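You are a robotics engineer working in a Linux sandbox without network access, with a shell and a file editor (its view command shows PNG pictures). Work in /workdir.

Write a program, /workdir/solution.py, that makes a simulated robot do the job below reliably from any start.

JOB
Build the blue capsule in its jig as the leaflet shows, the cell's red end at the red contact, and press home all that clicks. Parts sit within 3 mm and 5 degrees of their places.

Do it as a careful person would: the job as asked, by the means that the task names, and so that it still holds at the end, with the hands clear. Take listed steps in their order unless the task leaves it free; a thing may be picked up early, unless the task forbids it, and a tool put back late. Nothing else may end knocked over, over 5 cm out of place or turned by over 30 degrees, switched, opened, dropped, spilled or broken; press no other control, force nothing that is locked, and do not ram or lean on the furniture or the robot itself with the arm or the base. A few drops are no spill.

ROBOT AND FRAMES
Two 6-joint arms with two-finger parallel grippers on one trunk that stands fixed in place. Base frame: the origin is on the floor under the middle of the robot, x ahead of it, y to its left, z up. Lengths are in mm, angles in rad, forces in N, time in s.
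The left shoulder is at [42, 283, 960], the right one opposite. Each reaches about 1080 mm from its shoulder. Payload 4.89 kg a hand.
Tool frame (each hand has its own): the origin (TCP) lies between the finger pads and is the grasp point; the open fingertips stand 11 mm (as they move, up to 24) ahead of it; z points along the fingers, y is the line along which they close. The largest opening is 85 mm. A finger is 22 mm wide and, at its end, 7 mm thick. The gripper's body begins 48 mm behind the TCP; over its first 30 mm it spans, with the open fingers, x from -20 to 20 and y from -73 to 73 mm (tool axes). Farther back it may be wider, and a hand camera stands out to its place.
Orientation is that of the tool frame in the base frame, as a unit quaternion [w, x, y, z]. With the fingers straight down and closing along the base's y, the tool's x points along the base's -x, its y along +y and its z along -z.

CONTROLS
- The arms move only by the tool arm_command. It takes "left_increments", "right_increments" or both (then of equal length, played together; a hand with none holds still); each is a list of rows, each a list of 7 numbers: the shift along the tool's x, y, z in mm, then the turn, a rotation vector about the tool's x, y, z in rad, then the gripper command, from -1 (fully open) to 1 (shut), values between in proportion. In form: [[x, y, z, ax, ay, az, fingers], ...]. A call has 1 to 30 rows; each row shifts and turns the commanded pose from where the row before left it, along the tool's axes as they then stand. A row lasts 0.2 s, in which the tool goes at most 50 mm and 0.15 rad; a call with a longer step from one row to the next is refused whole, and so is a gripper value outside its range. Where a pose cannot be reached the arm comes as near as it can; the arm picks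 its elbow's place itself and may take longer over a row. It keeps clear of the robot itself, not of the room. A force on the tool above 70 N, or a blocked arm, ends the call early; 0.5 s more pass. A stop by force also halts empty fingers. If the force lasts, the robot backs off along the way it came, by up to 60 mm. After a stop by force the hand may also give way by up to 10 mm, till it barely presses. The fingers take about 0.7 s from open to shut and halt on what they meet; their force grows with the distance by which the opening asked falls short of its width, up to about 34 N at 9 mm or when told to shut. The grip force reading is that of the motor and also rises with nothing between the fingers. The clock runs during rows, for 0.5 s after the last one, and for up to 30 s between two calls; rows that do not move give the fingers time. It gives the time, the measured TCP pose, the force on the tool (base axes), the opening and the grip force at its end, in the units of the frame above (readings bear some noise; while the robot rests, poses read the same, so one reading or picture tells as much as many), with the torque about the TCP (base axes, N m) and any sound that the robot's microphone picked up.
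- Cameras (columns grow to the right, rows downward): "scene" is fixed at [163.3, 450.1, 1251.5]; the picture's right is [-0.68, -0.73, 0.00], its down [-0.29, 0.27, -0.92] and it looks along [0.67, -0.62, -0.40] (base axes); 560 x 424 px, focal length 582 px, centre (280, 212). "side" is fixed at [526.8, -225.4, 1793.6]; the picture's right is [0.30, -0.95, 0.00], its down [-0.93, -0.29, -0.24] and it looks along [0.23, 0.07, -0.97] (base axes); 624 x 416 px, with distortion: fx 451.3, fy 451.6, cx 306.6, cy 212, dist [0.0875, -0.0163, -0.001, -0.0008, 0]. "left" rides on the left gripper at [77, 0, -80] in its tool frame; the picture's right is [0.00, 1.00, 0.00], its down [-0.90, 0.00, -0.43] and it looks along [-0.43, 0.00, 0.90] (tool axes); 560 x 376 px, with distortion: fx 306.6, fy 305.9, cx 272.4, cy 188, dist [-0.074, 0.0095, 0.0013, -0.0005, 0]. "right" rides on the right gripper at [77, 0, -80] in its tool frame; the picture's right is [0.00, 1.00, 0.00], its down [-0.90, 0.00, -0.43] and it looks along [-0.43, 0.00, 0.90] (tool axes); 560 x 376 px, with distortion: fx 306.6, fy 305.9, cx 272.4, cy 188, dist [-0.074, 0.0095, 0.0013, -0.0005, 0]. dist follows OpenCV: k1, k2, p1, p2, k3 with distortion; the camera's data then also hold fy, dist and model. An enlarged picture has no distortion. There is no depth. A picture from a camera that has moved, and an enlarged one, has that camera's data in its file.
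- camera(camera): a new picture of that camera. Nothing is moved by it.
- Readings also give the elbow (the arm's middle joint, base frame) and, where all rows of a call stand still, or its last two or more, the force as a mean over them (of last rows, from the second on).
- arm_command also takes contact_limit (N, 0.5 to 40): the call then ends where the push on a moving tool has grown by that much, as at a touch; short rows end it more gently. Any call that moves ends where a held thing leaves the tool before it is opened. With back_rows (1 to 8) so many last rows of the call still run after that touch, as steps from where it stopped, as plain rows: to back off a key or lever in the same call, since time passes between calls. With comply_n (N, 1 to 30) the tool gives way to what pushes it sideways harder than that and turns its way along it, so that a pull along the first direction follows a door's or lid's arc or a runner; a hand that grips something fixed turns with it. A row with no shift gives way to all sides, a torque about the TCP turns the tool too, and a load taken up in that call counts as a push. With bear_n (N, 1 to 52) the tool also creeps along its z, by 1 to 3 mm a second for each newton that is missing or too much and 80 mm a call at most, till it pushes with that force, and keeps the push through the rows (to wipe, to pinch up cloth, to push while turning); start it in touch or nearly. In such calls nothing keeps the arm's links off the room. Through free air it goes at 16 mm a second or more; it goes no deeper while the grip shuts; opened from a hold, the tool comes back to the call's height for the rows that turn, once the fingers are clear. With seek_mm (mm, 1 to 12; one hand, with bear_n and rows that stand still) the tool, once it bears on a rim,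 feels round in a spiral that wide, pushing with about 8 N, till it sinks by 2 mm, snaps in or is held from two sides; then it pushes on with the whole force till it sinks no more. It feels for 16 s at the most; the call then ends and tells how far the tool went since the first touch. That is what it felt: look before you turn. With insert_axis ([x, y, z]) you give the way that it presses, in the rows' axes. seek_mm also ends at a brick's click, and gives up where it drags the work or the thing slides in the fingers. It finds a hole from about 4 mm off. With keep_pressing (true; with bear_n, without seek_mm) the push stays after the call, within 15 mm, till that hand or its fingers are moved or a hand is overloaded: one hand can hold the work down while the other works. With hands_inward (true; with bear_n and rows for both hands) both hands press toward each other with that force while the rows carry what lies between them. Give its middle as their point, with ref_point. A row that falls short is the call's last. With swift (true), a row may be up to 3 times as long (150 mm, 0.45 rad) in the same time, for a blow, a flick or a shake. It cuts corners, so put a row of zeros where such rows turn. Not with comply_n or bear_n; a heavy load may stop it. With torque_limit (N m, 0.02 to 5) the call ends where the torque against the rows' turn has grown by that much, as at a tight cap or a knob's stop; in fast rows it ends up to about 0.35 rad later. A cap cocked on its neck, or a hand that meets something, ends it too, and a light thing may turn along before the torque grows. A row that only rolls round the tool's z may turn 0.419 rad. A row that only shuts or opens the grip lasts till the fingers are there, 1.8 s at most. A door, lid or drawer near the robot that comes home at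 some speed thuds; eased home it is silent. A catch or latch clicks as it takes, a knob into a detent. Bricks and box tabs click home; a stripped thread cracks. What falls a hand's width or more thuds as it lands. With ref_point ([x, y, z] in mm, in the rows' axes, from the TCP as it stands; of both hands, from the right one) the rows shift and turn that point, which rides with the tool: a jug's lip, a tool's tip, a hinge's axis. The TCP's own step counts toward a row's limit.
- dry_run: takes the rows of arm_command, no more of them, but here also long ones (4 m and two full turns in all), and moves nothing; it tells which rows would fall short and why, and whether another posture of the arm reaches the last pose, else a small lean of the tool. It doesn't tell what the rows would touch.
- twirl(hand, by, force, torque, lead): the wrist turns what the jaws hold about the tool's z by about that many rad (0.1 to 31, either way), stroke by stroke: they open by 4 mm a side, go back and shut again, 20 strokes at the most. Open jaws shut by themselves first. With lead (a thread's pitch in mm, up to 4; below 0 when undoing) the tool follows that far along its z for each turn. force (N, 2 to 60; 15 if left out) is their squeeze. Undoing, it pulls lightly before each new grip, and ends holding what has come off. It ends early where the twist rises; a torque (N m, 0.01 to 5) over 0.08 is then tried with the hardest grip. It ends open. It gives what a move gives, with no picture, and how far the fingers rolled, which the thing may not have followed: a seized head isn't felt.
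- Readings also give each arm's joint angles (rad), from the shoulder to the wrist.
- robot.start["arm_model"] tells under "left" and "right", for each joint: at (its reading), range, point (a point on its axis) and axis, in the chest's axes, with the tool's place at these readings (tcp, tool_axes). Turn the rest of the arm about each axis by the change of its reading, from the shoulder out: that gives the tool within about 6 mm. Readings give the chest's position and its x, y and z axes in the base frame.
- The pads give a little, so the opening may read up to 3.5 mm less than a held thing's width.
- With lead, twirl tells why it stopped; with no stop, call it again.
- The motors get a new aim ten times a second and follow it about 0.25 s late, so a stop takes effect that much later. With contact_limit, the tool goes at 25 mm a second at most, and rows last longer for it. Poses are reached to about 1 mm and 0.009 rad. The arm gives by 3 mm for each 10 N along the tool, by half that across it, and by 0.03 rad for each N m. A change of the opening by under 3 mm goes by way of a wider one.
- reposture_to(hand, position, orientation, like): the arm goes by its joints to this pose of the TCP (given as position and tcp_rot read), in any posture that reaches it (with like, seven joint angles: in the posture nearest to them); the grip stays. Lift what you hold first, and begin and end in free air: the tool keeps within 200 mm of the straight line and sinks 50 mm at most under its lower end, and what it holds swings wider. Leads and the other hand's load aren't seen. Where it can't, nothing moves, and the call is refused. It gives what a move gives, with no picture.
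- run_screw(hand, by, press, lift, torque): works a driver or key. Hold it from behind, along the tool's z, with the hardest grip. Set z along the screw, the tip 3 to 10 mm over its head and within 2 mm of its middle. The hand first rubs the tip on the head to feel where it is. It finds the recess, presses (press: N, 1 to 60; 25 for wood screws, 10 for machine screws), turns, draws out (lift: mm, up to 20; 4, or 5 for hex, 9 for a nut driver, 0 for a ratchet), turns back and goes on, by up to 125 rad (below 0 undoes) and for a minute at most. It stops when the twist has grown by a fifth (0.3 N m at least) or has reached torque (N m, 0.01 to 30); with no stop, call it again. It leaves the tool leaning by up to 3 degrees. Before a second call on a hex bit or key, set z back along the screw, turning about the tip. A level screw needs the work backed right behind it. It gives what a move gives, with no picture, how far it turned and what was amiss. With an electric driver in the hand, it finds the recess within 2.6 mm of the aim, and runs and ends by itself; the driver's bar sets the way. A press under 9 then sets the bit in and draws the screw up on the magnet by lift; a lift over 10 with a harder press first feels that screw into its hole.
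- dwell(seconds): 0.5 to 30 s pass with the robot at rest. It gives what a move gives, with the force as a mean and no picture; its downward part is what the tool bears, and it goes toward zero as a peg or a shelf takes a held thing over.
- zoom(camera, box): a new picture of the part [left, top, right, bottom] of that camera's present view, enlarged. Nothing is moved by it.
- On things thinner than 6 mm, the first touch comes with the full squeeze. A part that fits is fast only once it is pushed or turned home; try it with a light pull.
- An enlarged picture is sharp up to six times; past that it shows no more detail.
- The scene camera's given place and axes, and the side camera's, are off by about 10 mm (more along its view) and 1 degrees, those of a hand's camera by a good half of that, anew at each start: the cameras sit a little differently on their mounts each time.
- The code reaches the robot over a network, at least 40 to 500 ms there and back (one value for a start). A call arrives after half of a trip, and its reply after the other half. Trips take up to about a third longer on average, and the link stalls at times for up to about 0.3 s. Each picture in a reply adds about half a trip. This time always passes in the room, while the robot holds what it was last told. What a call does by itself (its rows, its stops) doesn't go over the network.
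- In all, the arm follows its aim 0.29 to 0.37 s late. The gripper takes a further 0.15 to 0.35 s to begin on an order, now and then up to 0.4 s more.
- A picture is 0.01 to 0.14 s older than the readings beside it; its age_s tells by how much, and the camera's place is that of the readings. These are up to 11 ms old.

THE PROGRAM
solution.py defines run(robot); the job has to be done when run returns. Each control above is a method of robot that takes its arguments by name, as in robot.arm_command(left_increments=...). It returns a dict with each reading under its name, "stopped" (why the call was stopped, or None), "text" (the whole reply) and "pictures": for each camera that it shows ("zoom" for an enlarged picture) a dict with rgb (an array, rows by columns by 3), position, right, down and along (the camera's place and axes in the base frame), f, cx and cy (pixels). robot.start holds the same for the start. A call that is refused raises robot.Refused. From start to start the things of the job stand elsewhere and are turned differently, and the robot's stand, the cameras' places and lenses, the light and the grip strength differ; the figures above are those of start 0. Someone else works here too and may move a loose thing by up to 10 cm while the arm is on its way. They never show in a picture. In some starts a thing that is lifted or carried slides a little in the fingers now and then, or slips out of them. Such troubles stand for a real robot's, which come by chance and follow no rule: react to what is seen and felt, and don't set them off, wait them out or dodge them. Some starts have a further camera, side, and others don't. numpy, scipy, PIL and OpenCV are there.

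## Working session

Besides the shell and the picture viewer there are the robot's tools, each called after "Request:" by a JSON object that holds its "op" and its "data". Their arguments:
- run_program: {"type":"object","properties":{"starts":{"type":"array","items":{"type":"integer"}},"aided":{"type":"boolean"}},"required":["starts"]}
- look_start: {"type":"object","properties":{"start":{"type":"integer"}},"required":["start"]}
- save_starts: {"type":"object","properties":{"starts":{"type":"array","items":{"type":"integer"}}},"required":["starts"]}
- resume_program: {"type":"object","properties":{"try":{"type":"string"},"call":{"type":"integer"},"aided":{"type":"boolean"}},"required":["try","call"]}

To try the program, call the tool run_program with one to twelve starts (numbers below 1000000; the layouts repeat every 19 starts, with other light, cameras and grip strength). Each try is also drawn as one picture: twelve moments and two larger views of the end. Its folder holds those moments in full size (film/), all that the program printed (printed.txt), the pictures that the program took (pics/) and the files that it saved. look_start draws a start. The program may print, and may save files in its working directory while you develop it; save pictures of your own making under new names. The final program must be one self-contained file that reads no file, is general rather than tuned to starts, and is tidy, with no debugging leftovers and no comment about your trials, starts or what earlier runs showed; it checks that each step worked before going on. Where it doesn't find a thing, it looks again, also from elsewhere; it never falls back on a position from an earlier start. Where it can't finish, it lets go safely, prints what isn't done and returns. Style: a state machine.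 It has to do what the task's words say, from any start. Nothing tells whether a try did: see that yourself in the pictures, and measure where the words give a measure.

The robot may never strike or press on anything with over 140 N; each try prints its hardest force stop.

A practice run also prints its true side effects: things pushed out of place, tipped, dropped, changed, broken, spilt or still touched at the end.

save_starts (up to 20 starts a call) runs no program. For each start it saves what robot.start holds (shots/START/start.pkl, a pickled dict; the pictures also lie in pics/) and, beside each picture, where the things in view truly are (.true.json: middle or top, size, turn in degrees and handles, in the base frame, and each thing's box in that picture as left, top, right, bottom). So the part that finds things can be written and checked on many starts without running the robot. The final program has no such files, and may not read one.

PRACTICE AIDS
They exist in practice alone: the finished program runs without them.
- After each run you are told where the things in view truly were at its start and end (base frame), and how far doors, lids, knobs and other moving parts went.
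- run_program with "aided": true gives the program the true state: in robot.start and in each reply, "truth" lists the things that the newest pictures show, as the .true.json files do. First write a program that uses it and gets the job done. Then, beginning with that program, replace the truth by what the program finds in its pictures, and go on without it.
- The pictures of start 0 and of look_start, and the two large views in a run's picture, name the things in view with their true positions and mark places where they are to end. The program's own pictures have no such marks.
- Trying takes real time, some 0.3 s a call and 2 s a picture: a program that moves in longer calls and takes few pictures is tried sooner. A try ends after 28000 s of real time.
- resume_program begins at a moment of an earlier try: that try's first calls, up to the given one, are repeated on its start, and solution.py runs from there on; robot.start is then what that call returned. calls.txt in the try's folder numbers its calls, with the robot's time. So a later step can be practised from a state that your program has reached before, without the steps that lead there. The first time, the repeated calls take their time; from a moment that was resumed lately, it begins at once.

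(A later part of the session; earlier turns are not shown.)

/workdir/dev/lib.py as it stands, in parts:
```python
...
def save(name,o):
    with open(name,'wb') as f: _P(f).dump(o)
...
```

```bash
cd /workdir
cat src/60_grasping.py src/65_handling.py
```

```text
# --------------------------------------------------------------------- choosing a grasp

Plan = collections.namedtuple("Plan", "cost hand width pick goal slack", defaults=[None] * 5)
NO_PLAN = Plan(np.inf)
PICK_PLAY, RELEASE_PLAY = 8.0, 5.0  # how much wider than the part the fingers open
CRAMPED = {8: 0.15, 4: 0.5, 2: 1.5, 1: np.inf}  # what it costs to pass within so many mm of something


def way_out(tool):
    """The steepest direction in which the open fingers leave a part."""
    closing = tool[:3, 1]
    return unit(Z - closing * closing[2])


def stance_costs(hand, tools, openings, terrain, exact=True, gap=1.2):
    """How awkward these tool poses are; infinite where the hand can't be. Roughly, they cost less."""
    tilt, slope = angle_between(tools[:, :3, 2], -Z), np.abs(tools[:, 2, 1])
    costs = np.where((tilt < 1.15) & (slope < 0.7), 1.5 * tilt ** 2 + 3 * slope ** 2, np.inf)
    live = np.flatnonzero(np.isfinite(costs))
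    if len(live):
        spare, roll = hand.spare_reach(shifted(tools[live], 30 * Z)), np.abs(hand.angles(tools[live])[3])
        costs[live] += (np.where(spare > 8, 0.6 * np.maximum(1 - spare / 60, 0), np.inf)
                        + 0.03 * roll + 2 * np.maximum(roll - 2.5, 0))
    tips = np.concatenate([fingertip_points(opening, 3.3 if exact else 30) for opening in openings])
    live = np.flatnonzero(np.isfinite(costs))
    for batch in np.array_split(live, len(live) * len(tips) // 300000 + 1):
        points = apply(tools[batch], tips)
        for margin, cost in CRAMPED.items():
            tight = terrain.headroom(points, margin) < gap
            batch, points = batch[tight], points[tight]
            costs[batch] += cost
    live = np.flatnonzero(np.isfinite(costs))
    if len(live):
        body = body_points(max(openings))[np.s_[:] if exact else np.s_[::12]]
        costs[live[(terrain.headroom(apply(tools[live], body), 12) < 4)
                   | (terrain.headroom(hand.balls(tools[live]), 45) < 45)]] = np.inf
    return costs


def cheapest_grasp(hand, grasps, ends, terrain, to_beat):
    """The grasp that suits both ends of a carry. Each end is a choice of poses for the part.

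    All pairings are costed roughly; only those that could be the best are looked at closely.
    """
    tools = [end[None] @ grasps.tools[:, None] for end in ends]
    openings = [(grasps.width, grasps.width + play) for play in (PICK_PLAY, RELEASE_PLAY)]
    costs, live = [np.full(at.shape[:2], np.inf) for at in tools], grasps.costs < to_beat
    for table, at, opening in zip(costs, tools, openings):
        table[live] = stance_costs(hand, at[live].reshape(-1, 4, 4), opening, terrain, False).reshape(-1, at.shape[1])
        live &= np.isfinite(table.min(1))
    rough = [np.ones(table.shape, bool) for table in costs]
    while True:
        totals = grasps.costs + costs[0].min(1) + 1.5 * costs[1].min(1)
        leading = np.argsort(totals)[:min(40, np.sum(totals < to_beat))]
        if not len(leading):
            return NO_PLAN
        choices = [table[leading].argmin(1) for table in costs]
        first, pick, place = leading[0], choices[0][0], choices[1][0]
        if not rough[0][first, pick] and not rough[1][first, place]:
            return Plan(totals[first], hand, grasps.width, tools[0][first, pick],
                        ends[1][place] @ inverse(ends[0][pick]) @ ends[0][0], grasps.slack)
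        for end, choice in enumerate(choices):
            new = rough[end][leading, choice]
            cells = leading[new], choice[new]
            costs[end][cells] = stance_costs(hand, tools[end][cells], openings[end], terrain)
            rough[end][cells] = False


def plan_carry(hands, terrain, starts, goals, grasp_sets):
    """The easiest way for one of the hands to take a thing to one of the goals.

    The starts are the thing's pose and then those that are just like it.
    """
    best = NO_PLAN
    for hand, grasps in itertools.product(hands, grasp_sets):
        if len(grasps.tools):
            plan = cheapest_grasp(hand, grasps, (starts, goals), terrain, best.cost)
            best = plan if plan.hand else best
    return best


def resting_places(bench, hands, thing, ways_up):
    """Sets of poses for a thing, in these ways up, each on a roomy spot that the hands reach; the best first."""
    terrain, shape = bench.terrain(but=[thing]), thing.kind.shape
    bare = np.zeros(terrain.SIZE, np.uint8)
    cv2.fillConvexPoly(bare, (bench.table - terrain.CORNER)[:, ::-1].astype(np.int32), 1)
    bare[terrain.maps[0] > bench.level + 3] = 0
    spots = np.stack(grid(np.arange(600, 1000, 10), np.arange(-500, 500, 10), [bench.level]), -1)
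    spare = cv2.distanceTransform(bare, cv2.DIST_L2, 5).take(terrain.cells(spots)) - min(shape.radius, 40)
    far = np.max([length((spots - hand.base)[:, :2]) for hand in hands], 0)
    costs = np.where(spare > 8, 0.03 * np.maximum(65 - spare, 0) + 0.005 * np.maximum(far - 840, 0) + far / 2000, np.inf)
    poses = (spin(around(16)[:, None] * Z)[:, None] @ ways_up).reshape(-1, 4, 4)
    poses = shifted(poses, -np.c_[apply(poses, shape.middle)[:, :2], apply(poses, shape.corners)[..., 2].min(1)])
    while np.isfinite(costs.min()):
        spot = spots[costs.argmin()]
        fits = terrain.heights(apply(poses, shape.probes) + spot, 8).max(1) < bench.level + 3
        if fits.any():
            yield shifted(poses[fits], spot)
        costs[length(spots - spot) < (70 if fits.any() else 15)] = np.inf
# ------------------------------------------------------------------------ handling parts

def poking(points, axes):
    """Tool poses with these axes at which the shut fingertips stand 3 mm over these points."""
    tools = pose(points - axes[..., 2] * tip_length(0), axes)
    return shifted(tools, (points[..., 2] + 3 - apply(tools, fingertip_points(0, 30))[..., 2].min(1))[:, None] * Z)


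class Fitter(Hand):
    """A hand that takes, fits and presses parts."""

    @property
    def load_at(self):
        return self.at @ self.load.at

    def holds(self):
        return self.load is not None and self.opening > max(self.load_width - 5, 2)

    def fly(self, poses, opening=None):
        super().fly(poses, opening)
        if self.load and not self.holds():
            raise Trouble(f"the {self.load.kind.name} slipped out of the fingers")

    def tool_for(self, at):
        """The tool pose that puts the load at this pose."""
        return at @ inverse(self.load.at)

    def inspect(self, place, radius):
        """Close views of a place from several sides."""
        views, distance = [], max(190, 2.3 * radius)
        for slant in (0.95, 0.6, 0.35):
            self.go_and_see(place, [distance, distance + 70, distance + 160], lambda tools, sights: (
                np.abs(angle_between(sights, Z) - slant) + sameness(sights, views, place)))
            views.append(self.look(place, 2 * radius + 12))
        return views

    def clear_of(self, thing, tool):
        """The shift that takes the fingers from a grasp to just above the thing."""
        way = way_out(tool)
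        rise = (apply(thing.at, thing.kind.shape.corners)[:, 2].max()
                - apply(tool, fingertip_points(30, 30))[:, 2].min())
        return way * (rise + 12) / way[2]

    def take(self, thing, plan):
        """From above a thing, goes down, grips it and lifts it."""
        above = self.aim.copy()
        if not self.approach(plan.pick[:3, 3], 5):
            self.move(above, step=10)
            raise Trouble(f"the fingers met something beside the {thing.kind.name}")
        self.set_fingers(0)
        if not plan.width - plan.slack < self.opening < plan.width + 2:
            self.set_fingers(plan.width + PICK_PLAY)
            self.move(above, step=10)
            raise Trouble(f"the grip on the {thing.kind.name} failed")
        self.load, self.load_width = thing, min(plan.width, round(self.opening) + 2.0)
        self.bench.things.remove(thing)
        thing.at = inverse(self.at) @ thing.at
        thing.at[1, 3] -= apply(thing.at, np.array(thing.kind.hold.centre))[1]
        self.move(shifted(self.aim, 15 * Z), step=5)

    def gauge_load(self, views):
        """Fits the load's pose in the fingers to these views; it may have slid or turned there."""
        kind, expected = self.load.kind, self.load_at

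        def judged(thing):
            """Whatever else it does, a held part stays midway between the pads."""
            held = inverse(self.at) @ kind.nearest(thing.at, expected, by_sight=True)
            astray = abs(apply(held, np.array(kind.hold.centre))[1]) + 15 * abs(held[1, 2] - self.load.at[1, 2])
            return Thing(kind, held, thing.grade - 0.1 * max(astray - 2, 0))

        seen = judged(fitted(kind, views, expected, (3, 2, 1.2, 0.7, 0.4)))
        if seen.grade < SURE_GRADE:
            other = judged(recognise(kind, views, apply(expected, kind.shape.middle), 10, -np.inf))
            log('      searched', other.grade, kind.offset(other.at, self.load.at))
            seen = other if other.grade > seen.grade + 0.05 else seen
        log('    in hand', seen.grade, kind.offset(seen.at, self.load.at))
        if seen.grade < 0.3:
            raise Trouble(f"the {kind.name} is not seen between the fingers")
        self.load.at = seen.at

    def handiest(self, goals):
        """Of these poses for the load, that which the hand takes most easily; None if it can't."""
        tools, width = self.tool_for(goals), self.load_width
        costs = stance_costs(self, tools, (width, width + RELEASE_PLAY), self.bench.terrain(), gap=0)
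        costs += 0.3 * length(np.transpose(self.angles(tools)[1:]) - self.angles(self.aim)[1:])
        return goals[costs.argmin()] if np.isfinite(costs.min()) else None

    def back_off(self):
        """Goes straight up out of whatever is near. A load that is held fast down there is let go."""
        self.set_fingers(self.asked_opening)
        lack = min(FLYING_HEIGHT - self.headroom(self.aim, [self.opening]), 80)
        if lack > 2 and self.feel(lack * Z, 14, step=5) and self.holds():
            self.release()

    def creep(self, height, force):
        """Lets the load sink to a height by steps that never push harder than this. Tells whether it did."""
        for _ in range(16):
            push = max(self.force[2], 0)
            if self.load_at[2, 3] < height or push > 0.85 * force or not self.holds():
                break
            self.follow([shifted(self.aim, -min((force - push) / STIFFNESS, 1.5) * Z)] * 3)
            log('      creep', self.load_at[:3,3]-height*Z, self.force)
        return self.load_at[2, 3] < height

    def seek(self, force, radius):
        """Bears down on the load and feels round with it till it sinks."""
        self.follow([self.aim] * 3, bear_n=force, seek_mm=radius, insert_axis=[*map(float, -self.aim[2, :3])])
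        log('    seek', self.load_at[:3,3], self.force)

    def lower(self, goal, limit, step=2.0):
        """Lowers the load till it bears with this force. Gives its height above the goal."""
        self.feel((goal[2, 3] - self.load_at[2, 3] - 2 - 0.4 * limit) * Z, limit, step)
        log('    lower', limit, self.load_at[:3,3]-goal[:3,3], 'F', self.force)
        return self.load_at[2, 3] - goal[2, 3]

    def release(self, play=RELEASE_PLAY):
        """Lets go of the load and draws the fingers off it."""
        thing, self.load.at = self.load, self.load_at
        self.load = None
        self.bench.things.append(thing)
        self.set_fingers(self.load_width + play)
        self.move(shifted(self.aim, self.clear_of(thing, self.aim)), step=6)

    def press(self, point, force):
        """Presses straight down on a point with the shut fingertips."""
        yaw, azimuth, slant = grid(around(12), around(8), [0, 0.2, 0.4, 0.6])
        tools = poking(point, axes_from(direction(yaw), -direction(azimuth, slant)))
        costs = stance_costs(self, tools, [0], self.bench.terrain()) + 2 * slant
        costs += 0.1 * np.abs(self.angles(tools)[3] - self.angles(self.aim)[3])
        if not np.isfinite(costs.min()):
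            raise Trouble(f"the {self.name} hand can't get at the place to press")
        above = tools[costs.argmin()]
        self.travel(above, 0)
        self.feel(-(8 + 0.4 * force) * Z, force, step=1.5)
        log('    press', force, apply(self.at, fingertip_points(0, 30))[:, 2].min()-point[2], 'F', self.force)
        self.move(shifted(above, 10 * Z), step=6)

    def rake(self, thing):
        """Slides a thing along a clear way, best toward the robot, with the shut fingertips behind it."""
        bench, outward = self.bench, azimuth_of(thing.middle - self.base)
        radius = thing.kind.shape.radius
        heading, slant, behind, side = grid(np.linspace(-1.5, 1.5, 9), [0, 0.4, 0.6, 0.8], np.arange(10, radius + 50, 4),
                                            [0, -0.3 * radius, 0.3 * radius])
        ways = -direction(outward + heading)
        middle = thing.middle - 0.3 * (thing.middle[2] - thing.lowest) * Z
        tools = poking(middle - behind[:, None] * ways + side[:, None] * np.cross(Z, ways),
                       axes_from(direction(outward + np.pi / 2), direction(outward, np.pi - slant)))
        costs = stance_costs(self, tools, [0], bench.terrain()) + 0.05 * behind + 0.02 * np.abs(side)
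        terrain, spread = bench.terrain(but=[thing]), apply(thing.at, thing.kind.shape.probes[::3])
        strokes, free = np.zeros(len(tools)), np.flatnonzero(np.isfinite(costs))
        for stroke in range(10, 81, 10):
            shifts = stroke * ways[free]
            free = free[np.isfinite(stance_costs(self, shifted(tools[free], shifts), [0], terrain))
                        & (terrain.heights(spread + shifts[:, None], 8).max(1) < thing.lowest + 3)
                        & bench.bears(thing.middle + shifts)]
            strokes[free] = stroke
        costs += np.where(strokes >= 30, -(1 + 4 * np.cos(heading)) * strokes / 80, np.inf)
        if not np.isfinite(costs.min()):
            bench.things.remove(thing)
            raise Trouble(f"there is no way to take the {thing.kind.name}")
        tool, way, stroke = (each[costs.argmin()] for each in (tools, ways, strokes))
        log('  rake', costs.min(), way, stroke, behind[costs.argmin()], slant[costs.argmin()])
        self.travel(shifted(tool, 30 * Z), 0)
        if self.approach(tool[:3, 3], 4):
            self.feel(stroke * way, 6, step=5)
            thing.at = shifted(thing.at, way * max(way @ (self.at - tool)[:3, 3] - 8, 0))
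        self.move(shifted(self.aim, 30 * Z - 5 * way), step=6)
```

```bash
cd /workdir && cat src/45_bench.py src/50_hand.py src/40_arm.py
```

```text
# ------------------------------------------------------------------------------- bench

USUAL_LEVEL = 750.0  # a workbench's usual height, for the first look only


class Terrain:
    """The height of whatever stands on the table, for each square mm."""

    CORNER, SIZE = np.array([450, -950]), np.array([900, 1600])

    def __init__(self, level, clouds):
        heights = np.full(self.SIZE.prod(), level, np.float32)
        for cloud in clouds:
            np.maximum.at(heights, self.cells(cloud), cloud[:, 2].astype(np.float32))
        self.maps = {0: heights.reshape(self.SIZE)}

    def cells(self, points):
        rows, columns = (np.clip(points[..., i] - (self.CORNER[i] - 0.5), 0, self.SIZE[i] - 1).astype(np.int32)
                         for i in (0, 1))
        return rows * self.SIZE[1] + columns

    def heights(self, points, margin):
        """The greatest height within margin mm of each point."""
        if margin not in self.maps:
            form = cv2.MORPH_ELLIPSE if margin < 25 else cv2.MORPH_RECT
            self.maps[margin] = cv2.dilate(self.maps[0], cv2.getStructuringElement(form, (2 * margin + 1,) * 2))
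        return self.maps[margin].take(self.cells(points))

    def headroom(self, points, margin):
        return (points[..., 2] - self.heights(points, margin)).min(-1)


class Bench:
    """What is known of the table: its level, the leaflet, and the things on it."""

    def __init__(self):
        self.level = USUAL_LEVEL
        self.unseen = 65.0  # how tall the things may be that are not known
        self.table = np.zeros((0, 2))  # an outline round all that has been seen to stand on it
        self.leaflet = None
        self.things = []
        self.drawn = None, None

    def extend_table(self):
        corners = [apply(thing.at, thing.kind.shape.corners)[:, :2] for thing in self.things if thing.grade > 0.6]
        self.table = cv2.convexHull(np.concatenate([self.table] + corners, dtype=np.float32))[:, 0]

    def bears(self, points):
        """Which of these points are known to lie over the table."""
        return np.array([cv2.pointPolygonTest(self.table, (x, y), False) > 0 for x, y, _ in points], bool)

    def solids(self, but=()):
        solids = [(thing.kind.shape, thing.at) for thing in self.things if thing not in but]
        return solids + [(self.leaflet, pose())] * (self.leaflet is not None)

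    def terrain(self, but=()):
        solids = self.solids(but)
        key = [self.level] + [(id(shape), at.tobytes()) for shape, at in solids]
        if key != self.drawn[0]:
            self.drawn = key, Terrain(key[0], [apply(at, shape.cloud) for shape, at in solids])
        return self.drawn[1]

    def screen(self, views, place, radius, but=()):
        """Tells the views which known things may hide what lies round a place."""
        for view in views:
            line = np.linspace(place, view.eye, 60)
            view.screens = np.concatenate([view.hands] + [
                apply(at, shape.triangles) - Z for shape, at in self.solids(but)
                if length(line - apply(at, shape.middle)).min() < radius + shape.radius])
        return views
# ------------------------------------------------------------------------------- hands

FLYING_HEIGHT, ARMS_APART = 20.0, 115.0


def camera_aims(*angles):
    """Turns of a camera that put its target so many rad right of and below the picture's middle."""
    return turn(np.array([[down, -right, 0] for right, down in angles]))


CAMERA_AIMS = camera_aims((0, -0.15), (0, -0.38), (0, 0.1), (-0.45, -0.2), (0.45, -0.2))


class Hand(Arm):
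    """An arm that finds its way over the bench, past the other arm and with its load."""

    def __init__(self, robot, name, bench):
        super().__init__(robot, name)
        self.bench, self.other = bench, None
        self.home = pose([480, -470, 1050] * self.mirror, FINGERS_DOWN)
        self.load = None  # the thing in the fingers, with its pose in the tool frame
        self.load_width = 0.0

    def bulk(self, at):
        """Centres of balls that cover the hand as well as the arm."""
        hand = np.array([[0, 0, -10], [0, 40, -65], [0, -40, -65], [60, 0, -100]])
        return np.concatenate([apply(at, hand), self.balls(at)], -2)

    def gap(self, at):
        """How near the balls of the two arms come, centre to centre, allowing for the stouter upper arms."""
        gaps = length(self.bulk(at)[..., None, :] - self.other.bulk(self.other.at))
        gaps[..., -4:, :] -= 40
        gaps[..., -4:] -= 40
        return gaps.min((-2, -1))

    def headroom(self, at, openings):
        """How far all of the arm and its load stay above the things near them."""
        points = [hand_points(opening) for opening in openings]
        if self.load:
            points.append(apply(self.load.at, self.load.kind.shape.points[:200]))
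        terrain, points = self.bench.terrain(), apply(at, np.concatenate(points))
        return np.min([terrain.headroom(points, 15), terrain.headroom(self.balls(at), 50) - 45,
                       points[..., 2].min(-1) - self.bench.level - self.bench.unseen], 0)

    def route(self, goal, opening):
        """Rows that lead to the goal over all that is in between; None if there is no way."""
        halfway = self.path(self.aim, goal, split=2)
        halfway = halfway[len(halfway) // 2 - 1]
        detours = [shifted(at, shift * self.mirror) for at in (halfway, self.aim)
                   for shift in ((-120, 0, 0), (-240, 0, 30), (-100, -150, 60))]
        least_gap, step = min(ARMS_APART, self.gap(self.aim)) - 8, 25 if self.load else 40
        for stops in [[self.aim, goal]] + [[self.aim, detour, goal] for detour in detours]:
            way = np.concatenate([stops[:1]] + [self.path(*leg, step, 4) for leg in itertools.pairwise(stops)])
            lack = np.maximum(FLYING_HEIGHT - self.headroom(way, {self.opening, opening}), 0)
            away = np.abs(np.arange(0, len(way), 4)[:, None] - np.arange(len(way)))
            lift = (lack - 5 * np.maximum(away - 3, 0)).max(1)
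            rows = shifted(way[::4], lift[:, None] * Z)
            if lift.max() < 200 and ((self.spare_reach(rows) > 0) & (self.gap(rows) > least_gap))[1:].all():
                rise = self.path(self.aim, rows[0], 20) if lift[0] > 2 else []
                return [*rise, *rows[1:], *(self.path(rows[-1], goal, 20) if lift[-1] else [])]
        return None

    def travel(self, goal, opening=None, insist=True):
        """Flies to the goal; if need be, the other arm makes way first."""
        rows = self.route(goal, self.opening if opening is None else opening)
        if rows is not None:
            return self.fly(rows, opening)
        if not insist:
            raise Trouble(f"the {self.name} arm finds no clear way")
        self.other.park(insist=False)
        self.travel(goal, opening, insist=False)

    def park(self, insist=True):
        if length(self.aim[:3, 3] - self.home[:3, 3]) > 20:
            roll = np.clip(self.angles(self.aim)[3], -2, 2)
            self.travel(self.compose(self.home[:3, 3], *roll * Z), insist=insist)

    def vantages(self, point, distances, wish, aims=CAMERA_AIMS):
        """Poses from which the camera has a clear sight of a point, with their costs, best first.

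        wish gives a cost for each pose and the direction from the point to its camera.
        """
        azimuth, slant, distance = grid(around(16), [0.02, 0.3, 0.55, 0.8, 1.05, 1.2, 1.3], distances)
        sights = direction(azimuth, slant)
        lines = point + sights[:, None] * np.arange(35, 200, 5)[:, None]
        room = self.bench.terrain().headroom(lines, 4)
        clear = room >= min(0, room.max() - 12)
        sight, roll, aim = grid(np.flatnonzero(clear), around(16), np.arange(len(aims)))
        sights, distance = sights[sight], distance[sight]
        axes = axes_from(Y + 0.01 * X, -sights) @ turn(roll[:, None] * Z) @ aims[aim]
        tools = pose(point + sights * distance[:, None], axes) @ inverse(self.camera.mount)
        travel = (length(np.transpose(self.angles(tools)[1:]) - self.angles(self.aim)[1:])
                  + length(tools[:, :3, 3] - self.aim[:3, 3]) / 300)
        costs = (wish(tools, sights) + 2 * np.abs(np.log(distance / distances[0])) + 0.15 * travel
                 + 0.3 * angle_between(tools[:, :3, 2], -Z) ** 2 + 0.3 * angle_between(aims[aim, 2], Z))
        order = np.flatnonzero(self.spare_reach(tools) > 8)
        order = order[np.argsort(costs[order])]
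        for batch in np.array_split(order, len(order) // 200 + 1):
            free = ((self.gap(tools[batch]) > ARMS_APART + 10)
                    & (self.headroom(tools[batch], [FULL_OPENING]) > FLYING_HEIGHT))
            yield from zip(costs[batch[free]], tools[batch[free]])

    def go_and_see(self, point, distances, wish, aims=CAMERA_AIMS):
        for _, tool in itertools.islice(self.vantages(point, distances, wish, aims), 0, 200, 8):
            rows = self.route(tool, FULL_OPENING)
            if rows:
                return self.fly(rows, FULL_OPENING)
        raise Trouble(f"the {self.name} camera can't get a sight of {np.round(point)}")

    def picture(self, box):
        picture = self.robot.zoom(camera=self.name, box=[float(side) for side in box])["pictures"]["zoom"]
        hands = [apply(hand.at, gripper_triangles(hand.opening)) for hand in (self, self.other)]
        return View(self.camera, picture, np.concatenate(hands))

    def faces(self, point):
        return angle_between(apply(inverse(self.at @ self.camera.mount), point), Z) < 0.6

    def look(self, point, span, lights=PLAIN):
        """A picture of what lies round a point, span mm high."""
        view = self.picture(self.camera.box(self.at, point, span))
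        view.lights = lights
        return view
# -------------------------------------------------------------------------------- arms

UPPER_ARM, FOREARM, WRIST_OFFSET, WRIST_LINK, TOOL_LENGTH = 425.0, 392.0, 134.0, 100.0, 242.0
ROLL_LIMIT = 2.98
STIFFNESS = 3.0  # N for each mm that the tool is held back
FINGERS_DOWN = axes_from(Y, -Z)


class Trouble(Exception):
    """A step did not work as it should; the job may try it again."""


class Arm:
    """One arm with its gripper and camera: kinematics and plain moves."""

    def __init__(self, robot, name):
        self.robot, self.name = robot, name
        start = robot.start
        self.base = np.add(start["chest position"], start["arm_model"][name]["point"][0])
        self.mirror = np.array([1, 1 if name == "right" else -1, 1.0])
        self.camera = Camera(start["pictures"].get(name) or robot.camera(camera=name)["pictures"][name])
        self.bias = np.zeros(3)  # what the readings of the tool's place lack
        self.clicked = False
        self.note(start)
        self.aim = self.at.copy()
        self.asked_opening = FULL_OPENING

    def note(self, reply):
        w, x, y, z = reply[self.name + "_tcp_rot"]
        self.at = pose(reply[self.name + "_position"] + self.bias, Rotation.from_quat([x, y, z, w]).as_matrix())
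        self.opening = reply[self.name + "_width"]
        self.force = np.array(reply[self.name + "_wrist_force"])
        self.clicked |= bool(re.search("heard:.*(snap|click)", reply.get("text", "")))
        self.reply = reply

    def match_readings(self, views, readings):
        """Makes the readings agree with the places of these views, but for what turns with the tool."""
        slopes = np.concatenate([np.c_[at[:3, :3], np.eye(3)] for at in readings])
        gaps = np.concatenate([view.eye - (at @ self.camera.mount)[:3, 3] for view, at in zip(views, readings)])
        shift = np.linalg.solve(slopes.T @ slopes + np.diag([0.01] * 3 + [0] * 3), slopes.T @ gaps)[3:]
        self.bias = self.bias + shift
        self.at, self.aim = shifted(self.at, shift), shifted(self.aim, shift)

    def own_side(self, at):
        """Poses seen from the first joint, mirrored so that both arms look alike."""
        return ((at[..., :3, 3] - self.base) * self.mirror,
                at[..., :3, :3] * np.outer(self.mirror, self.mirror))

    def angles(self, at):
        """The arm's swivel and the wrist's pitch, bend and roll for these tool poses."""
        place, axes = self.own_side(at)
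        centre = place - TOOL_LENGTH * axes[..., 2]
        swivel = azimuth_of(centre) - np.arcsin(
            WRIST_OFFSET / np.maximum(length(centre[..., :2]), WRIST_OFFSET))
        axes = turn(-swivel[..., None] * Z) @ axes
        pitch = np.arctan2(-axes[..., 0, 2], -axes[..., 2, 2])
        bend = np.arcsin(np.clip(axes[..., 1, 2], -1, 1))
        roll = np.arctan2(axes[..., 1, 0], axes[..., 1, 1])
        return swivel, pitch, bend, roll

    def compose(self, position, pitch, bend, roll):
        """The tool poses at these places with these wrist angles."""
        place = (position - self.base) * self.mirror
        swivel = azimuth_of(place) - np.arcsin(np.clip(
            (WRIST_OFFSET + TOOL_LENGTH * np.sin(bend)) / length(place[..., :2]), -1, 1))
        axes = (turn(swivel[..., None] * Z) @ turn(pitch[..., None] * Y)
                @ turn(bend[..., None] * X) @ FINGERS_DOWN @ turn(roll[..., None] * Z))
        return pose(position, axes * np.outer(self.mirror, self.mirror))

    def wrist_joints(self, at):
        """Centres and axes of the three wrist joints."""
        swivel, pitch, _, _ = self.angles(at)
        across = direction(swivel + np.pi / 2) * self.mirror
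        ahead = direction(swivel, np.pi / 2 + pitch) * self.mirror
        along = at[..., :3, 2]
        third = at[..., :3, 3] - TOOL_LENGTH * along
        second = third - WRIST_LINK * ahead
        return (second - 127 * across, across), (second, ahead), (third, along)

    def spare_reach(self, at):
        """How far the arm could still stretch or fold at these poses; below 0 where it can't be."""
        swivel, pitch, bend, roll = self.angles(at)
        stretch = length(self.wrist_joints(at)[0][0] - self.base)
        easy = ((swivel < 1) & (pitch > -1.7) & (pitch < 1.2) & (bend > -0.9) & (bend < 1.15)
                & (np.abs(roll) < ROLL_LIMIT))
        folded = np.interp(stretch, [200, 300, 390, 430], [-100, 0, 8, 400])
        return np.where(easy, np.minimum(UPPER_ARM + FOREARM - 4 - stretch, folded), -1000)

    def balls(self, at):
        """Centres of balls of 45 mm radius that cover the wrist, the forearm and, the last four, the upper arm."""
        joints = self.wrist_joints(at)
        centres = [centre + step * axis for centre, axis in joints for step in (-25, 15, 55)]
        wrist, across = joints[0]
        span = wrist - self.base
        stretch = length(span)[..., None]
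        part = (UPPER_ARM ** 2 - FOREARM ** 2 + stretch ** 2) / (2 * stretch)
        rise = np.sqrt(np.maximum(UPPER_ARM ** 2 - part ** 2, 0)) * self.mirror[1]
        elbow = self.base + unit(span) * part + unit(np.cross(span, across)) * rise
        centres += [wrist + (elbow - wrist) * share for share in np.linspace(0.15, 1, 6)]
        centres += [at[..., :3, 3] - back * at[..., :3, 2] for back in (150, 125)]
        centres += [elbow + (self.base - elbow) * share + 150 * across for share in (0, 0.2, 0.4, 0.6)]
        return np.stack(centres, -2)

    def path(self, start, goal, step=40.0, split=1):
        """Poses along a straight line, split of them to a row, with the wrist turning evenly."""
        first, last = np.array(self.angles(start)[1:]), np.array(self.angles(goal)[1:])
        shift = goal[:3, 3] - start[:3, 3]
        for count in itertools.count(max(1, int(np.ceil(length(shift) / step)))):
            share = np.linspace(0, 1, count * split + 1)[:, None]
            poses = self.compose(start[:3, 3] + share * shift, *(first + share * (last - first)).T)
            turns = rotvec(poses[:-1, :3, :3].transpose(0, 2, 1) @ poses[1:, :3, :3])
            if length(turns).max() * split < 0.145 or count > 200:
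                return poses[1:]

    def follow(self, poses, opening=None, **options):
        """Goes through the poses, a row each. Tells whether the way was cut short."""
        if opening is not None:
            self.asked_opening = float(np.clip(opening, 0, FULL_OPENING))
        fingers = 1 - 2 * self.asked_opening / FULL_OPENING
        for first in range(0, len(poses), 30):
            rows, began = [], self.aim
            for goal in poses[first:first + 30]:
                step = inverse(self.aim) @ goal
                rows.append([*map(float, step[:3, 3]), *map(float, rotvec(step[:3, :3])), fingers])
                self.aim = goal
            self.note(self.robot.arm_command(**{self.name + "_increments": rows}, **options))
            if self.reply["stopped"]:
                way = unit(self.aim[:3, 3] - began[:3, 3])
                on_line = shifted(began, way * (way @ (self.at[:3, 3] - began[:3, 3])))
                straight = length(on_line[:3, 3] - self.at[:3, 3]) < 3 and "contact_limit" in options
                self.aim = on_line if straight else self.at.copy()
                return True
        return False

    def settle(self, gain=0.25):
        """In free air the tool stands where it was told to, but for a little scatter."""
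        error = self.at[:3, 3] - self.aim[:3, 3]
        twist = rotvec(self.at[:3, :3] @ self.aim[:3, :3].T)
        self.aim = pose(self.aim[:3, 3] + np.where(np.abs(error) > 2.2, 0.9, gain) * error,
                        turn((0.9 if length(twist) > 0.02 else 0.3) * twist) @ self.aim[:3, :3])

    def fly(self, poses, opening=None):
        """Goes through these poses in free air, and eases into the last."""
        poses = [self.aim, *poses]
        last = inverse(poses[-2]) @ poses[-1]
        if length(last[:3, 3]) > 8 or length(rotvec(last[:3, :3])) > 0.03:
            poses.insert(-1, poses[-2] @ pose(0.8 * last[:3, 3], turn(0.8 * rotvec(last[:3, :3]))))
        if self.follow(poses[1:] + poses[-1:], opening):
            raise Trouble(f"the {self.name} arm was stopped: {self.reply['stopped']}")
        if "out of reach" in self.reply["text"] and length(self.at[:3, 3] - self.aim[:3, 3]) > 3:
            self.aim = self.at.copy()
            raise Trouble(f"the {self.name} arm fell short of its goal")
        self.settle()

    def move(self, goal, opening=None, step=40.0):
        self.fly(self.path(self.aim, goal, step), opening)

    def feel(self, shift, limit, step=2.0):
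        """Goes straight on till something pushes back this hard. Tells whether it did."""
        count = int(np.clip(np.ceil(length(shift) / step), 1, 30))
        poses = [shifted(self.aim, shift * share) for share in np.arange(1, count + 1) / count]
        return self.follow(poses, contact_limit=limit)

    def approach(self, position, limit):
        """Feels its way to a place in legs, each of which makes up for the miss of the one before.

        Tells whether it got there.
        """
        for share, gain in ((0.45, 0.75), (0.6, 0.45), (1, 0)):
            if self.feel(share * (position - self.aim[:3, 3]), limit, step=3):
                return length(position - self.at[:3, 3]) < 2.5
            if gain:
                self.settle(gain)
        return True

    def set_fingers(self, opening):
        self.follow([self.aim], opening)
```

```bash
cd /workdir && cat src/28_kinds.py src/27_gripper.py dev/harness.py dev/full.py dev/build.sh
```

```text
# ------------------------------------------------------------------------ kinds of part

Hold = collections.namedtuple("Hold", "centre halves azimuths")
# The slack is how much less than the width the opening may read once the fingers hold the thing.
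Grasps = collections.namedtuple("Grasps", "tools width costs slack", defaults=[4.5])


class Kind:
    """A sort of thing: its model, the turns that leave it the same, and where to grip it.

    The first of its paints is the telltale one.
    The hold is a box or a cylinder of the model, with the directions to close on it from.
    Its rest is the way up in which it is built in. Flipped about its pivot, it looks most nearly the same.
    """

    def __init__(self, name, faces, paints, hold=None, turned=False, half_turn=None, most_lean=1.1, rest=pose(),
                 pivot=None):
        self.name, self.paints, self.hold = name, paints, hold
        self.turned, self.most_lean, self.rest = turned, most_lean, rest
        self.round = turned or bool(hold) and len(hold.azimuths) > 4
        self.shape = Shape(faces)
        pivot = pivot or (hold.centre if hold else self.shape.middle)
        self.flips = pose(pivot) @ spin(np.pi * np.eye(3)) @ inverse(pose(pivot))
        self.twins = np.array([pose()] + ([] if half_turn is None else [self.flips[np.argmax(half_turn)]]))
        spins = spin(around(24 if turned else 1)[:, None] * Z)
        self.symmetries = (self.twins[:, None] @ spins).reshape(-1, 4, 4)

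    def nearest(self, at, other, by_sight=False):
        """Of the poses that are, or only look, just like this one, that which is turned most like the other."""
        twins = at @ self.twins
        if self.turned or by_sight and self.round:
            twins = np.array([pose(twin[:3, 3], swing(other[:3, 2], twin[:3, 2]) @ other[:3, :3])
                              for twin in twins])
        return twins[np.argmax((twins[:, :3, :3] * other[:3, :3]).sum((1, 2)))]

    def offset(self, at, goal):
        """How far a pose's middle is from the goal's, and by what angle it is turned."""
        goal = self.nearest(goal, at)
        return (apply(at, self.shape.middle) - apply(goal, self.shape.middle),
                length(rotvec(at[:3, :3] @ goal[:3, :3].T)))

    def tilt(self, at):
        """By what angle a thing at this pose would have to be tipped to rest the right way up."""
        return angle_between((at @ self.symmetries @ inverse(self.rest))[:, :3, 2], Z).min()

    def alike(self, at, other, distance, angle):
        shift, twist = self.offset(at, other)
        return length(shift) < distance and twist < angle

    def turns(self):
        """Ways in which it might lie, to begin a search with."""
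        if self.shape.radius > 60:
            return turn(around(40)[:, None] * Z)
        if self.round:
            ups = np.r_[all_directions(72), direction(around(24))]
            return np.array([swing(Z, up) for up in ups])
        ups = np.r_[np.eye(3), -np.eye(3), direction(around(8), 0.5), direction(around(4), 1.05)]
        return np.concatenate([turn(around(18)[:, None] * Z) @ swing(up, Z) for up in ups])

    def grasps(self):
        """Sets of tool poses, in the model's frame, at which the pads have a good hold from above."""
        return [self.grasps_from(azimuth, inverse(self.rest)) for azimuth in self.hold.azimuths]

    def odd_grasps(self):
        """The same from the side and from below."""
        return [self.grasps_from(azimuth, spin(Y * np.pi / 2 * quarters) @ inverse(self.rest))
                for azimuth in self.hold.azimuths for quarters in (1, 2)]

    def grasps_from(self, azimuth, facing):
        flat = not self.round
        half_x, half_y, half_z = np.abs(turn(Z * azimuth * flat) @ self.hold.halves)
        tip = tip_length(2 * half_y)
        leans = np.arange(-6, 7) * np.radians(11.25)
        lean, depth, side = grid(leans[np.abs(leans) <= self.most_lean],
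                                 np.arange(-half_z + 4, half_z + 8, max(1.1, half_z / 6)), np.arange(-12, 13, 3))
        tools = (facing @ spin(lean[:, None] * Y) @ pose(axes=axes_from(Y, -Z))
                 @ pose(side[:, None] * X + (depth - tip)[:, None] * Z))
        face = np.stack(grid(np.linspace(-half_x, half_x, 15) * flat, [0], np.linspace(-half_z, half_z, 41)), -1)
        touch = apply(inverse(tools), face)
        beyond = np.abs(touch[..., ::2] - [0, tip - PAD_LENGTH / 2]) - [PAD_HALF_WIDTH, PAD_LENGTH / 2]
        covered = length(np.maximum(beyond + PAD_CORNER, 0)) < PAD_CORNER - 0.5
        count = np.maximum(covered.sum(1), 1)[:, None]
        middle = np.einsum("gn,gni->gi", covered, touch) / count
        span = np.sqrt(12 * (covered * length(touch - middle[:, None]) ** 2 / count).sum(1))
        bite = tip - middle[:, 2]
        costs = 12 / np.clip(span, 1, 16) + 5 / np.clip(bite, 1, 6) + 0.06 * np.abs(middle[:, 0]) + 0.02 * np.abs(side)
        tools = pose(self.hold.centre, turn(Z * azimuth)) @ tools
        good = np.flatnonzero((span > 4) & (bite > 2) & (np.abs(middle[:, 0]) < 8.5))
        good = good[self.clears(tools[good], 2 * half_y + 4)]
        return Grasps(tools[good], 2 * half_y, costs[good])

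    def clears(self, tools, opening):
        """Whether the gripper, at these poses in the model's frame, keeps off the thing."""
        own = apply(inverse(tools), self.shape.probes)
        return ~np.any([(np.abs(apply(inverse(at), own)) < np.add(halves, 1)).all(-1).any(-1)
                        for at, halves in finger_boxes(opening) + body_boxes(opening)], 0)

    def rough_grasps(self, at):
        """Grips from above across a thing as it lies. It may turn in them, so they only serve to move it."""
        yaw, lean, slope, side, depth = grid(around(24), [0, -0.4, 0.4, -0.8, 0.8], [0, -0.25, 0.25],
                                             np.linspace(-0.5, 0.5, 5), [-1, 2, 5])
        tools = (inverse(at) @ pose(apply(at, np.array(self.hold.centre)), turn(yaw[:, None] * Z))
                 @ pose(side[:, None] * self.shape.radius * X) @ spin(lean[:, None] * Y) @ spin(slope[:, None] * X)
                 @ pose(axes=axes_from(Y, -Z)) @ pose(depth[:, None] * Z))
        x, y, z = apply(inverse(tools), self.shape.probes).transpose(2, 0, 1)
        passed = (np.abs(x) < PAD_HALF_WIDTH + 1 + 15 * np.abs(lean[:, None])) & (z < 1)
        low, high = np.where(passed, y, 0).min(1), np.where(passed, y, 0).max(1)
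        bite = np.minimum(PAD_HALF_WIDTH - np.abs(x), -z).max(1)
        widths = np.where(bite > 5, 3 * np.ceil((high - low) / 3), np.inf)
        wedge = np.ptp(np.where(passed & (x > -2), y, 0), axis=1) - np.ptp(np.where(passed & (x < 2), y, 0), axis=1)
        costs = (1.5 * np.abs(side) + 0.3 * (5 - depth) + 3 * np.abs(slope) + 0.4 * np.abs(wedge)
                 + 4 * np.log(widths / widths.min()))
        for width in np.unique(widths[widths < 55]):
            same = np.flatnonzero(widths == width)
            centred = tools[same] @ pose((low + high)[same, None] / 2 * Y - tip_length(width) * Z)
            clear = self.clears(centred, width + 4)
            yield Grasps(centred[clear], float(width), costs[same[clear]], slack=width - 3)


LOWER_SHELL = Kind("lower shell", lower_shell_faces(), ["blue"])
CELL = Kind("cell", cell_faces(), ["green"], Hold((0, 0, 32.4), (8.95, 8.95, 11), [0]),
            turned=True, most_lean=0.8, rest=spin(Y * np.pi / 2))
SENSOR = Kind("sensor", sensor_faces(), ["brass", "gloss black"], Hold((0, 0, 17), (10.95, 10.95, 16), [0]), turned=True)
CARTRIDGE = Kind("drying cartridge", cartridge_faces(), ["orange", "white"], Hold((0, 0, 18), (7, 7, 17), [0]),
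                 turned=True, half_turn=X)
BUFFER = Kind("rubber buffer", buffer_faces(), ["black"], Hold((0, 0, 18), (11.5, 11.5, 17.5), [0]),
              turned=True, half_turn=X)
BOARD = Kind("logger board", board_faces(), ["green"], Hold((-23.06, 0, 7.6), (9.65, 8.7, 6.1), around(4)),
             pivot=(0, 0, 0.75))
RADIO = Kind("radio module", radio_faces(), ["red"], Hold((0, 0, 11.2), (9.8, 7.3, 5.25), around(4)))
BEEPER = Kind("beeper module", beeper_faces(), ["black"], Hold((0, 0, 10.7), (6.97, 6.97, 4.4), around(12) / 2),
              half_turn=Z)
UPPER_SHELL = Kind("upper shell", upper_shell_faces(), ["blue"], Hold((0, 0, 8), (14, 28.75, 8), [0]),
                   half_turn=Z, most_lean=0.65)
PIN = Kind("push pin", pin_faces(), ["grey"], Hold((0, 0, 17.9), (6.96, 6.96, 3.6), [0]), turned=True)
BUNG = Kind("rubber bung", bung_faces(), ["black"], Hold((0, 0, 10.1), (9.47, 9.47, 3.4), [0]), turned=True)
BLOCKS = [Kind("kitting block", box("black", 0, 0, x, y, 0, 18)[:-1] + patch("slate", 0, 0, 18, x, y), ["slate"],
               half_turn=Z) for x, y in ((75, 70), (85, 95))]
SHELL_HULL = Shape(loft("blue", capsule_rings(LOWER_WALL)), 2)
JIG = Kind("jig", jig_faces(), ["steel"])
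PARTS = [CELL, SENSOR, CARTRIDGE, BUFFER, BOARD, RADIO, BEEPER, UPPER_SHELL, PIN, BUNG]
# ----------------------------------------------------------------------------- gripper

FULL_OPENING = 85.0
PAD_HALF_WIDTH, PAD_LENGTH, PAD_THICKNESS, PAD_CORNER = 11.0, 37.0, 7.0, 4.5
CAMERA_MOUNT = pose([77, 0, -80], axes_from([-0.9027, 0, -0.4302], [-0.4302, 0, 0.9027]))


def tip_length(opening):
    """How far the fingertips stand ahead of the TCP: they swing on an arc."""
    return np.sqrt(57.15 ** 2 - (opening / 2 - 5.9) ** 2) - 32.8


def finger_boxes(opening):
    """The pads and their backs, as boxes (pose, half sizes) in the tool frame."""
    half, tip = opening / 2, tip_length(opening)
    pad = (PAD_HALF_WIDTH, PAD_THICKNESS / 2, PAD_LENGTH / 2)
    return [piece for side in (-1, 1) for piece in (
        (pose([0, side * (half + pad[1]), tip - pad[2]]), pad),
        (pose([0, side * (half + 10), tip - 22]), (7.5, 3, 15.5)))]


def body_boxes(opening):
    """The fingers' links, the palm and the housing, as boxes in the tool frame."""
    half, tip = opening / 2, tip_length(opening)
    boxes = [(pose([0, 0, -74]), (20, 42, 26)), (pose([0, 0, -130]), (36, 36, 30)),
             (pose([-42, 0, -102]), (11, 16, 18))]
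    links = [((half + 7, tip - 44), (13, -79), 18), ((half + 7, tip - 44), (half + 26, tip - 50), 14),
             ((half + 26, tip - 50), (57 + half / 4, -63 - half / 1.8), 14)]
    for side in (-1, 1):
        for start, end, half_width in links:
            start, end = (np.array([0, side * y, z]) for y, z in (start, end))
            boxes.append((pose((start + end) / 2, axes_from(X, end - start)),
                          (6.5, half_width, length(end - start) / 2 + 6)))
    return boxes


def box_points(boxes, spacing):
    """Points on a regular mesh over the faces of these boxes."""
    points = []
    for at, halves in boxes:
        mesh = np.stack(grid(*(np.linspace(-1, 1, 2 + int(2 * half / spacing)) for half in halves)), -1)
        points.append(apply(at, mesh[np.abs(mesh).max(1) == 1] * halves))
    return np.concatenate(points)


@functools.lru_cache(64)
def fingertip_points(opening, spacing):
    points = box_points(finger_boxes(opening), spacing)
    return points[points[:, 2] > tip_length(opening) - 26]


@functools.lru_cache(64)
def body_points(opening):
    return box_points(body_boxes(opening) + [(CAMERA_MOUNT @ pose([0, 0, -19]), (15, 15, 17))], 22)


def hand_points(opening):
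    return np.r_[box_points(finger_boxes(opening), 25), body_points(opening)]


def gripper_triangles(opening, margin=0.6):
    return triangles_of([face for at, halves in finger_boxes(opening) + body_boxes(opening)
                         for x, y, z in [np.add(halves, margin)]
                         for face in loft("any", [(-z, x, y, 0), (z, x, y, 0)], at)])
# ---- dev harness
import pickle,time,io,sys,resource,traceback
np.set_printoptions(suppress=True,precision=2,linewidth=200)
_G=globals(); _calls=[0]; _log=None
def log(*a):
    global _log
    if _log is None: _log=open('log.txt','w')
    _log.write(f'[{_calls[0]}] '+' '.join(f'{x:.2f}' if isinstance(x,(float,np.floating)) else str(x).replace('np.float64','').replace('array','') for x in a)+'\n'); _log.flush()
def pstr(at): return f"{at[:3,3].round(1)} yaw {np.degrees(azimuth_of(at[:3,0])):.1f} tilt {np.degrees(angle_between(at[:3,2],Z)):.1f}"
def _named():
    d={k:v for k,v in _G.items() if isinstance(v,(Kind,type)) and not k.startswith('_')}
    d.update(B0=BLOCKS[0],B1=BLOCKS[1]); return d
class _P(pickle.Pickler):
    def persistent_id(s,o):
        if isinstance(o,_Robot): return 'robot'
        if isinstance(o,Terrain): return 'none'
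        if isinstance(o,(Kind,type)):
            for k,v in _named().items():
                if v is o: return k
def save(name,o):
    with open(name,'wb') as f: _P(f).dump(o)
def restore(name,robot=None):
    class U(pickle.Unpickler):
        def persistent_load(s,k): return robot if k=='robot' else None if k=='none' else _named()[k]
    o=U(open(name,'rb')).load(); j=o[0] if isinstance(o,tuple) else o
    if hasattr(j,'bench'): j.bench.drawn=None,None
    return o
class _Robot:
    def __init__(s,r): s.r=r; s.start=r.start; s.Refused=r.Refused
    def __getattr__(s,k):
        def f(**kw):
            _calls[0]+=1; out=getattr(s.r,k)(**kw)
            if k!='zoom':
                extra=[l for l in out['text'].split('\n') if not l.startswith(('left_','right_','clock','chest','left joints','right joints'))]
                if out.get('stopped') or any(e.strip() for e in extra): log('   reply',{a:b for a,b in kw.items() if 'incr' not in a},' / '.join(extra).replace(': the force on the tool changed by as much as was asked; the commanded pose now lies on the row\'s line, as far along as the tool got','')[:400])
            return out if k in('zoom','camera') else dict(out,pictures={})
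        return f
def draw(view,items,gamma=.7):
    im=np.ascontiguousarray(((view.picture['rgb'][...,::-1]/255.)**gamma*255).astype('uint8'))
    for shape,at in items:
        t=Trace(shape,view,at,500)
        if len(t.index)<2: continue
        t.match(at,.5)
        good=(np.abs(t.offset)<max(1.2,.35*t.per_mm))&(t.score>.1)
        for p,g in zip(view.pixels(apply(at,t.points)),good):
            cv2.circle(im,tuple((p*8).astype(int)),6,(0,255,255) if g else (255,0,255),-1,cv2.LINE_AA,3)
    return im
def shots(name,views,items):
    if not views: return
    cv2.imwrite(f'v{_calls[0]:04d}_{name}.jpg',np.hstack([cv2.resize(draw(v,items),(560,376)) for v in views]))
def keep(name,j,views):
    import copy
    vs=[copy.copy(v) for v in views]
    for v in vs: v.image=None; v.screens=None; v.hands=v.hands.astype('f4')
    save(f'k{_calls[0]:04d}_{name}.pkl',(j,vs))
def kept(f):
    j,vs=restore(f)
    for v in vs: v.image=cv2.GaussianBlur(v.picture["rgb"].astype(np.uint16) * 256, (0, 0), 0.7); v.screens=v.hands
    return j,vs
def drive(j,state,until=None):
    try:
        while state:
            log('STATE',state.__name__,len(j.built),'cpu %.0f'%time.process_time(),'clock',max(h.reply['clock'] for h in j.hands))
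            if state.__name__ not in ('look_round','calibrate'): j.overviews={}
            for h in j.hands: h.reply=dict(h.reply,pictures={})
            save(f's{_calls[0]:04d}.pkl',(j,state.__name__))
            if until and until(j,state): break
            try: state=state()
            except (Trouble,j.right.robot.Refused) as t: state=j.after_trouble(state,t)
    except Exception: log(traceback.format_exc()); print("CRASH")
def ticket():
    import os
        try: os.mkdir(f'/workdir/dev/tickets/{n}'); return n
        except FileExistsError: pass
_restore=restore
def restore(name,robot=None):
    o=_restore(name,robot); j=o[0] if isinstance(o,tuple) else o
    if isinstance(j,Job) and 'done' not in j.__dict__: b=j.__dict__.pop('built'); j.done=b+[None]*(12-len(b))
    return o
def run(robot):
    j=Job(_Robot(robot)); drive(j,j.look_round,lambda j,s:j.troubles>5 or j.right.reply['clock']>2500)
    log('END',len(j.built),resource.getrusage(0).ru_maxrss); print('built',len(j.built))
cd /workdir; python3 - "$@" <<'P'
import glob,sys
fs=sorted(glob.glob('src/*.py'))
txt='\n\n\n'.join(open(f).read().strip('\n') for f in fs)+'\n'
open("dev/lib.py","w").write(txt+open("dev/harness.py").read())
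open('solution.py','w').write(txt+''.join('\n\n'+open(f).read() for f in sys.argv[1:]))
P
python3 -m py_compile solution.py
```

```bash
cd /workdir && python3 -c "
from PIL import Image
for s in (176,177):
    im=Image.open(f'runs/033_start{s}/film.png'); print(im.size)
    w,h=im.size
    im.crop((0,int(h*0.58),w,h)).save(f'/tmp/f{s}.png')
"; ls runs/033_start176/film
```

```text
(1280, 1000)
(1280, 1000)
00_0s.png
01_43s.png
02_85s.png
03_128s.png
04_203s.png
05_290s.png
06_401s.png
07_554s.png
08_775s.png
09_911s.png
10_1068s.png
11_1195s.png
```

View /tmp/f176.png

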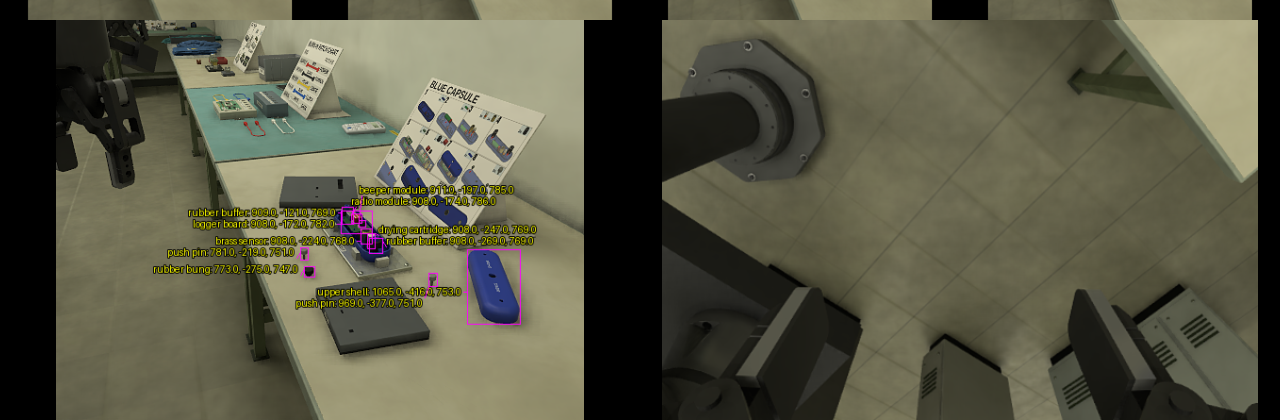

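View /tmp/f177.png

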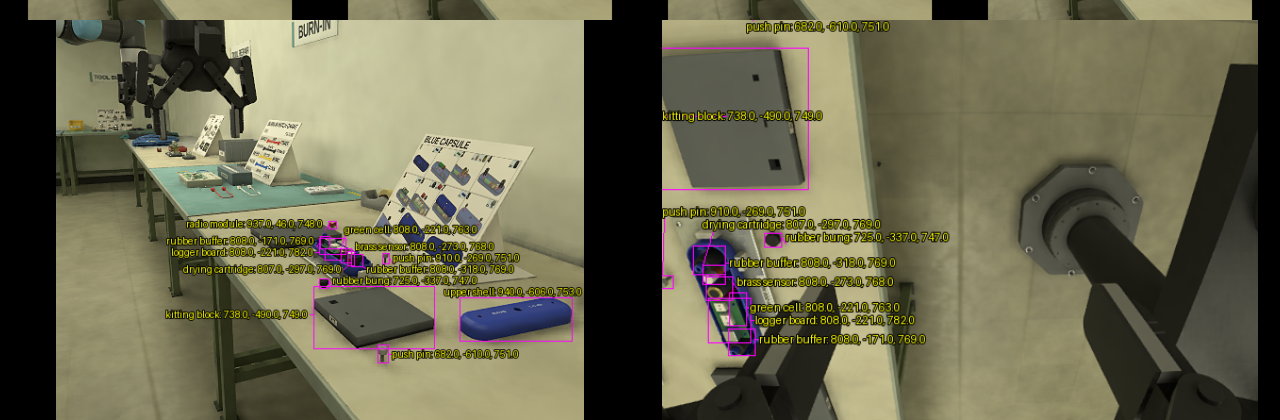

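```bash
cd /workdir && head -3 runs/033_start177/calls.txt; grep -v zoom runs/033_start177/calls.txt | awk 'NF>4' | head -20; ls runs/033_start177/film
```

```text
1 1.9 s arm_command
2 5.3 s arm_command
3 9.1 s arm_command
00_0s.png
01_41s.png
02_65s.png
03_106s.png
04_161s.png
05_230s.png
06_294s.png
07_419s.png
08_585s.png
09_795s.png
10_884s.png
11_987s.png
```

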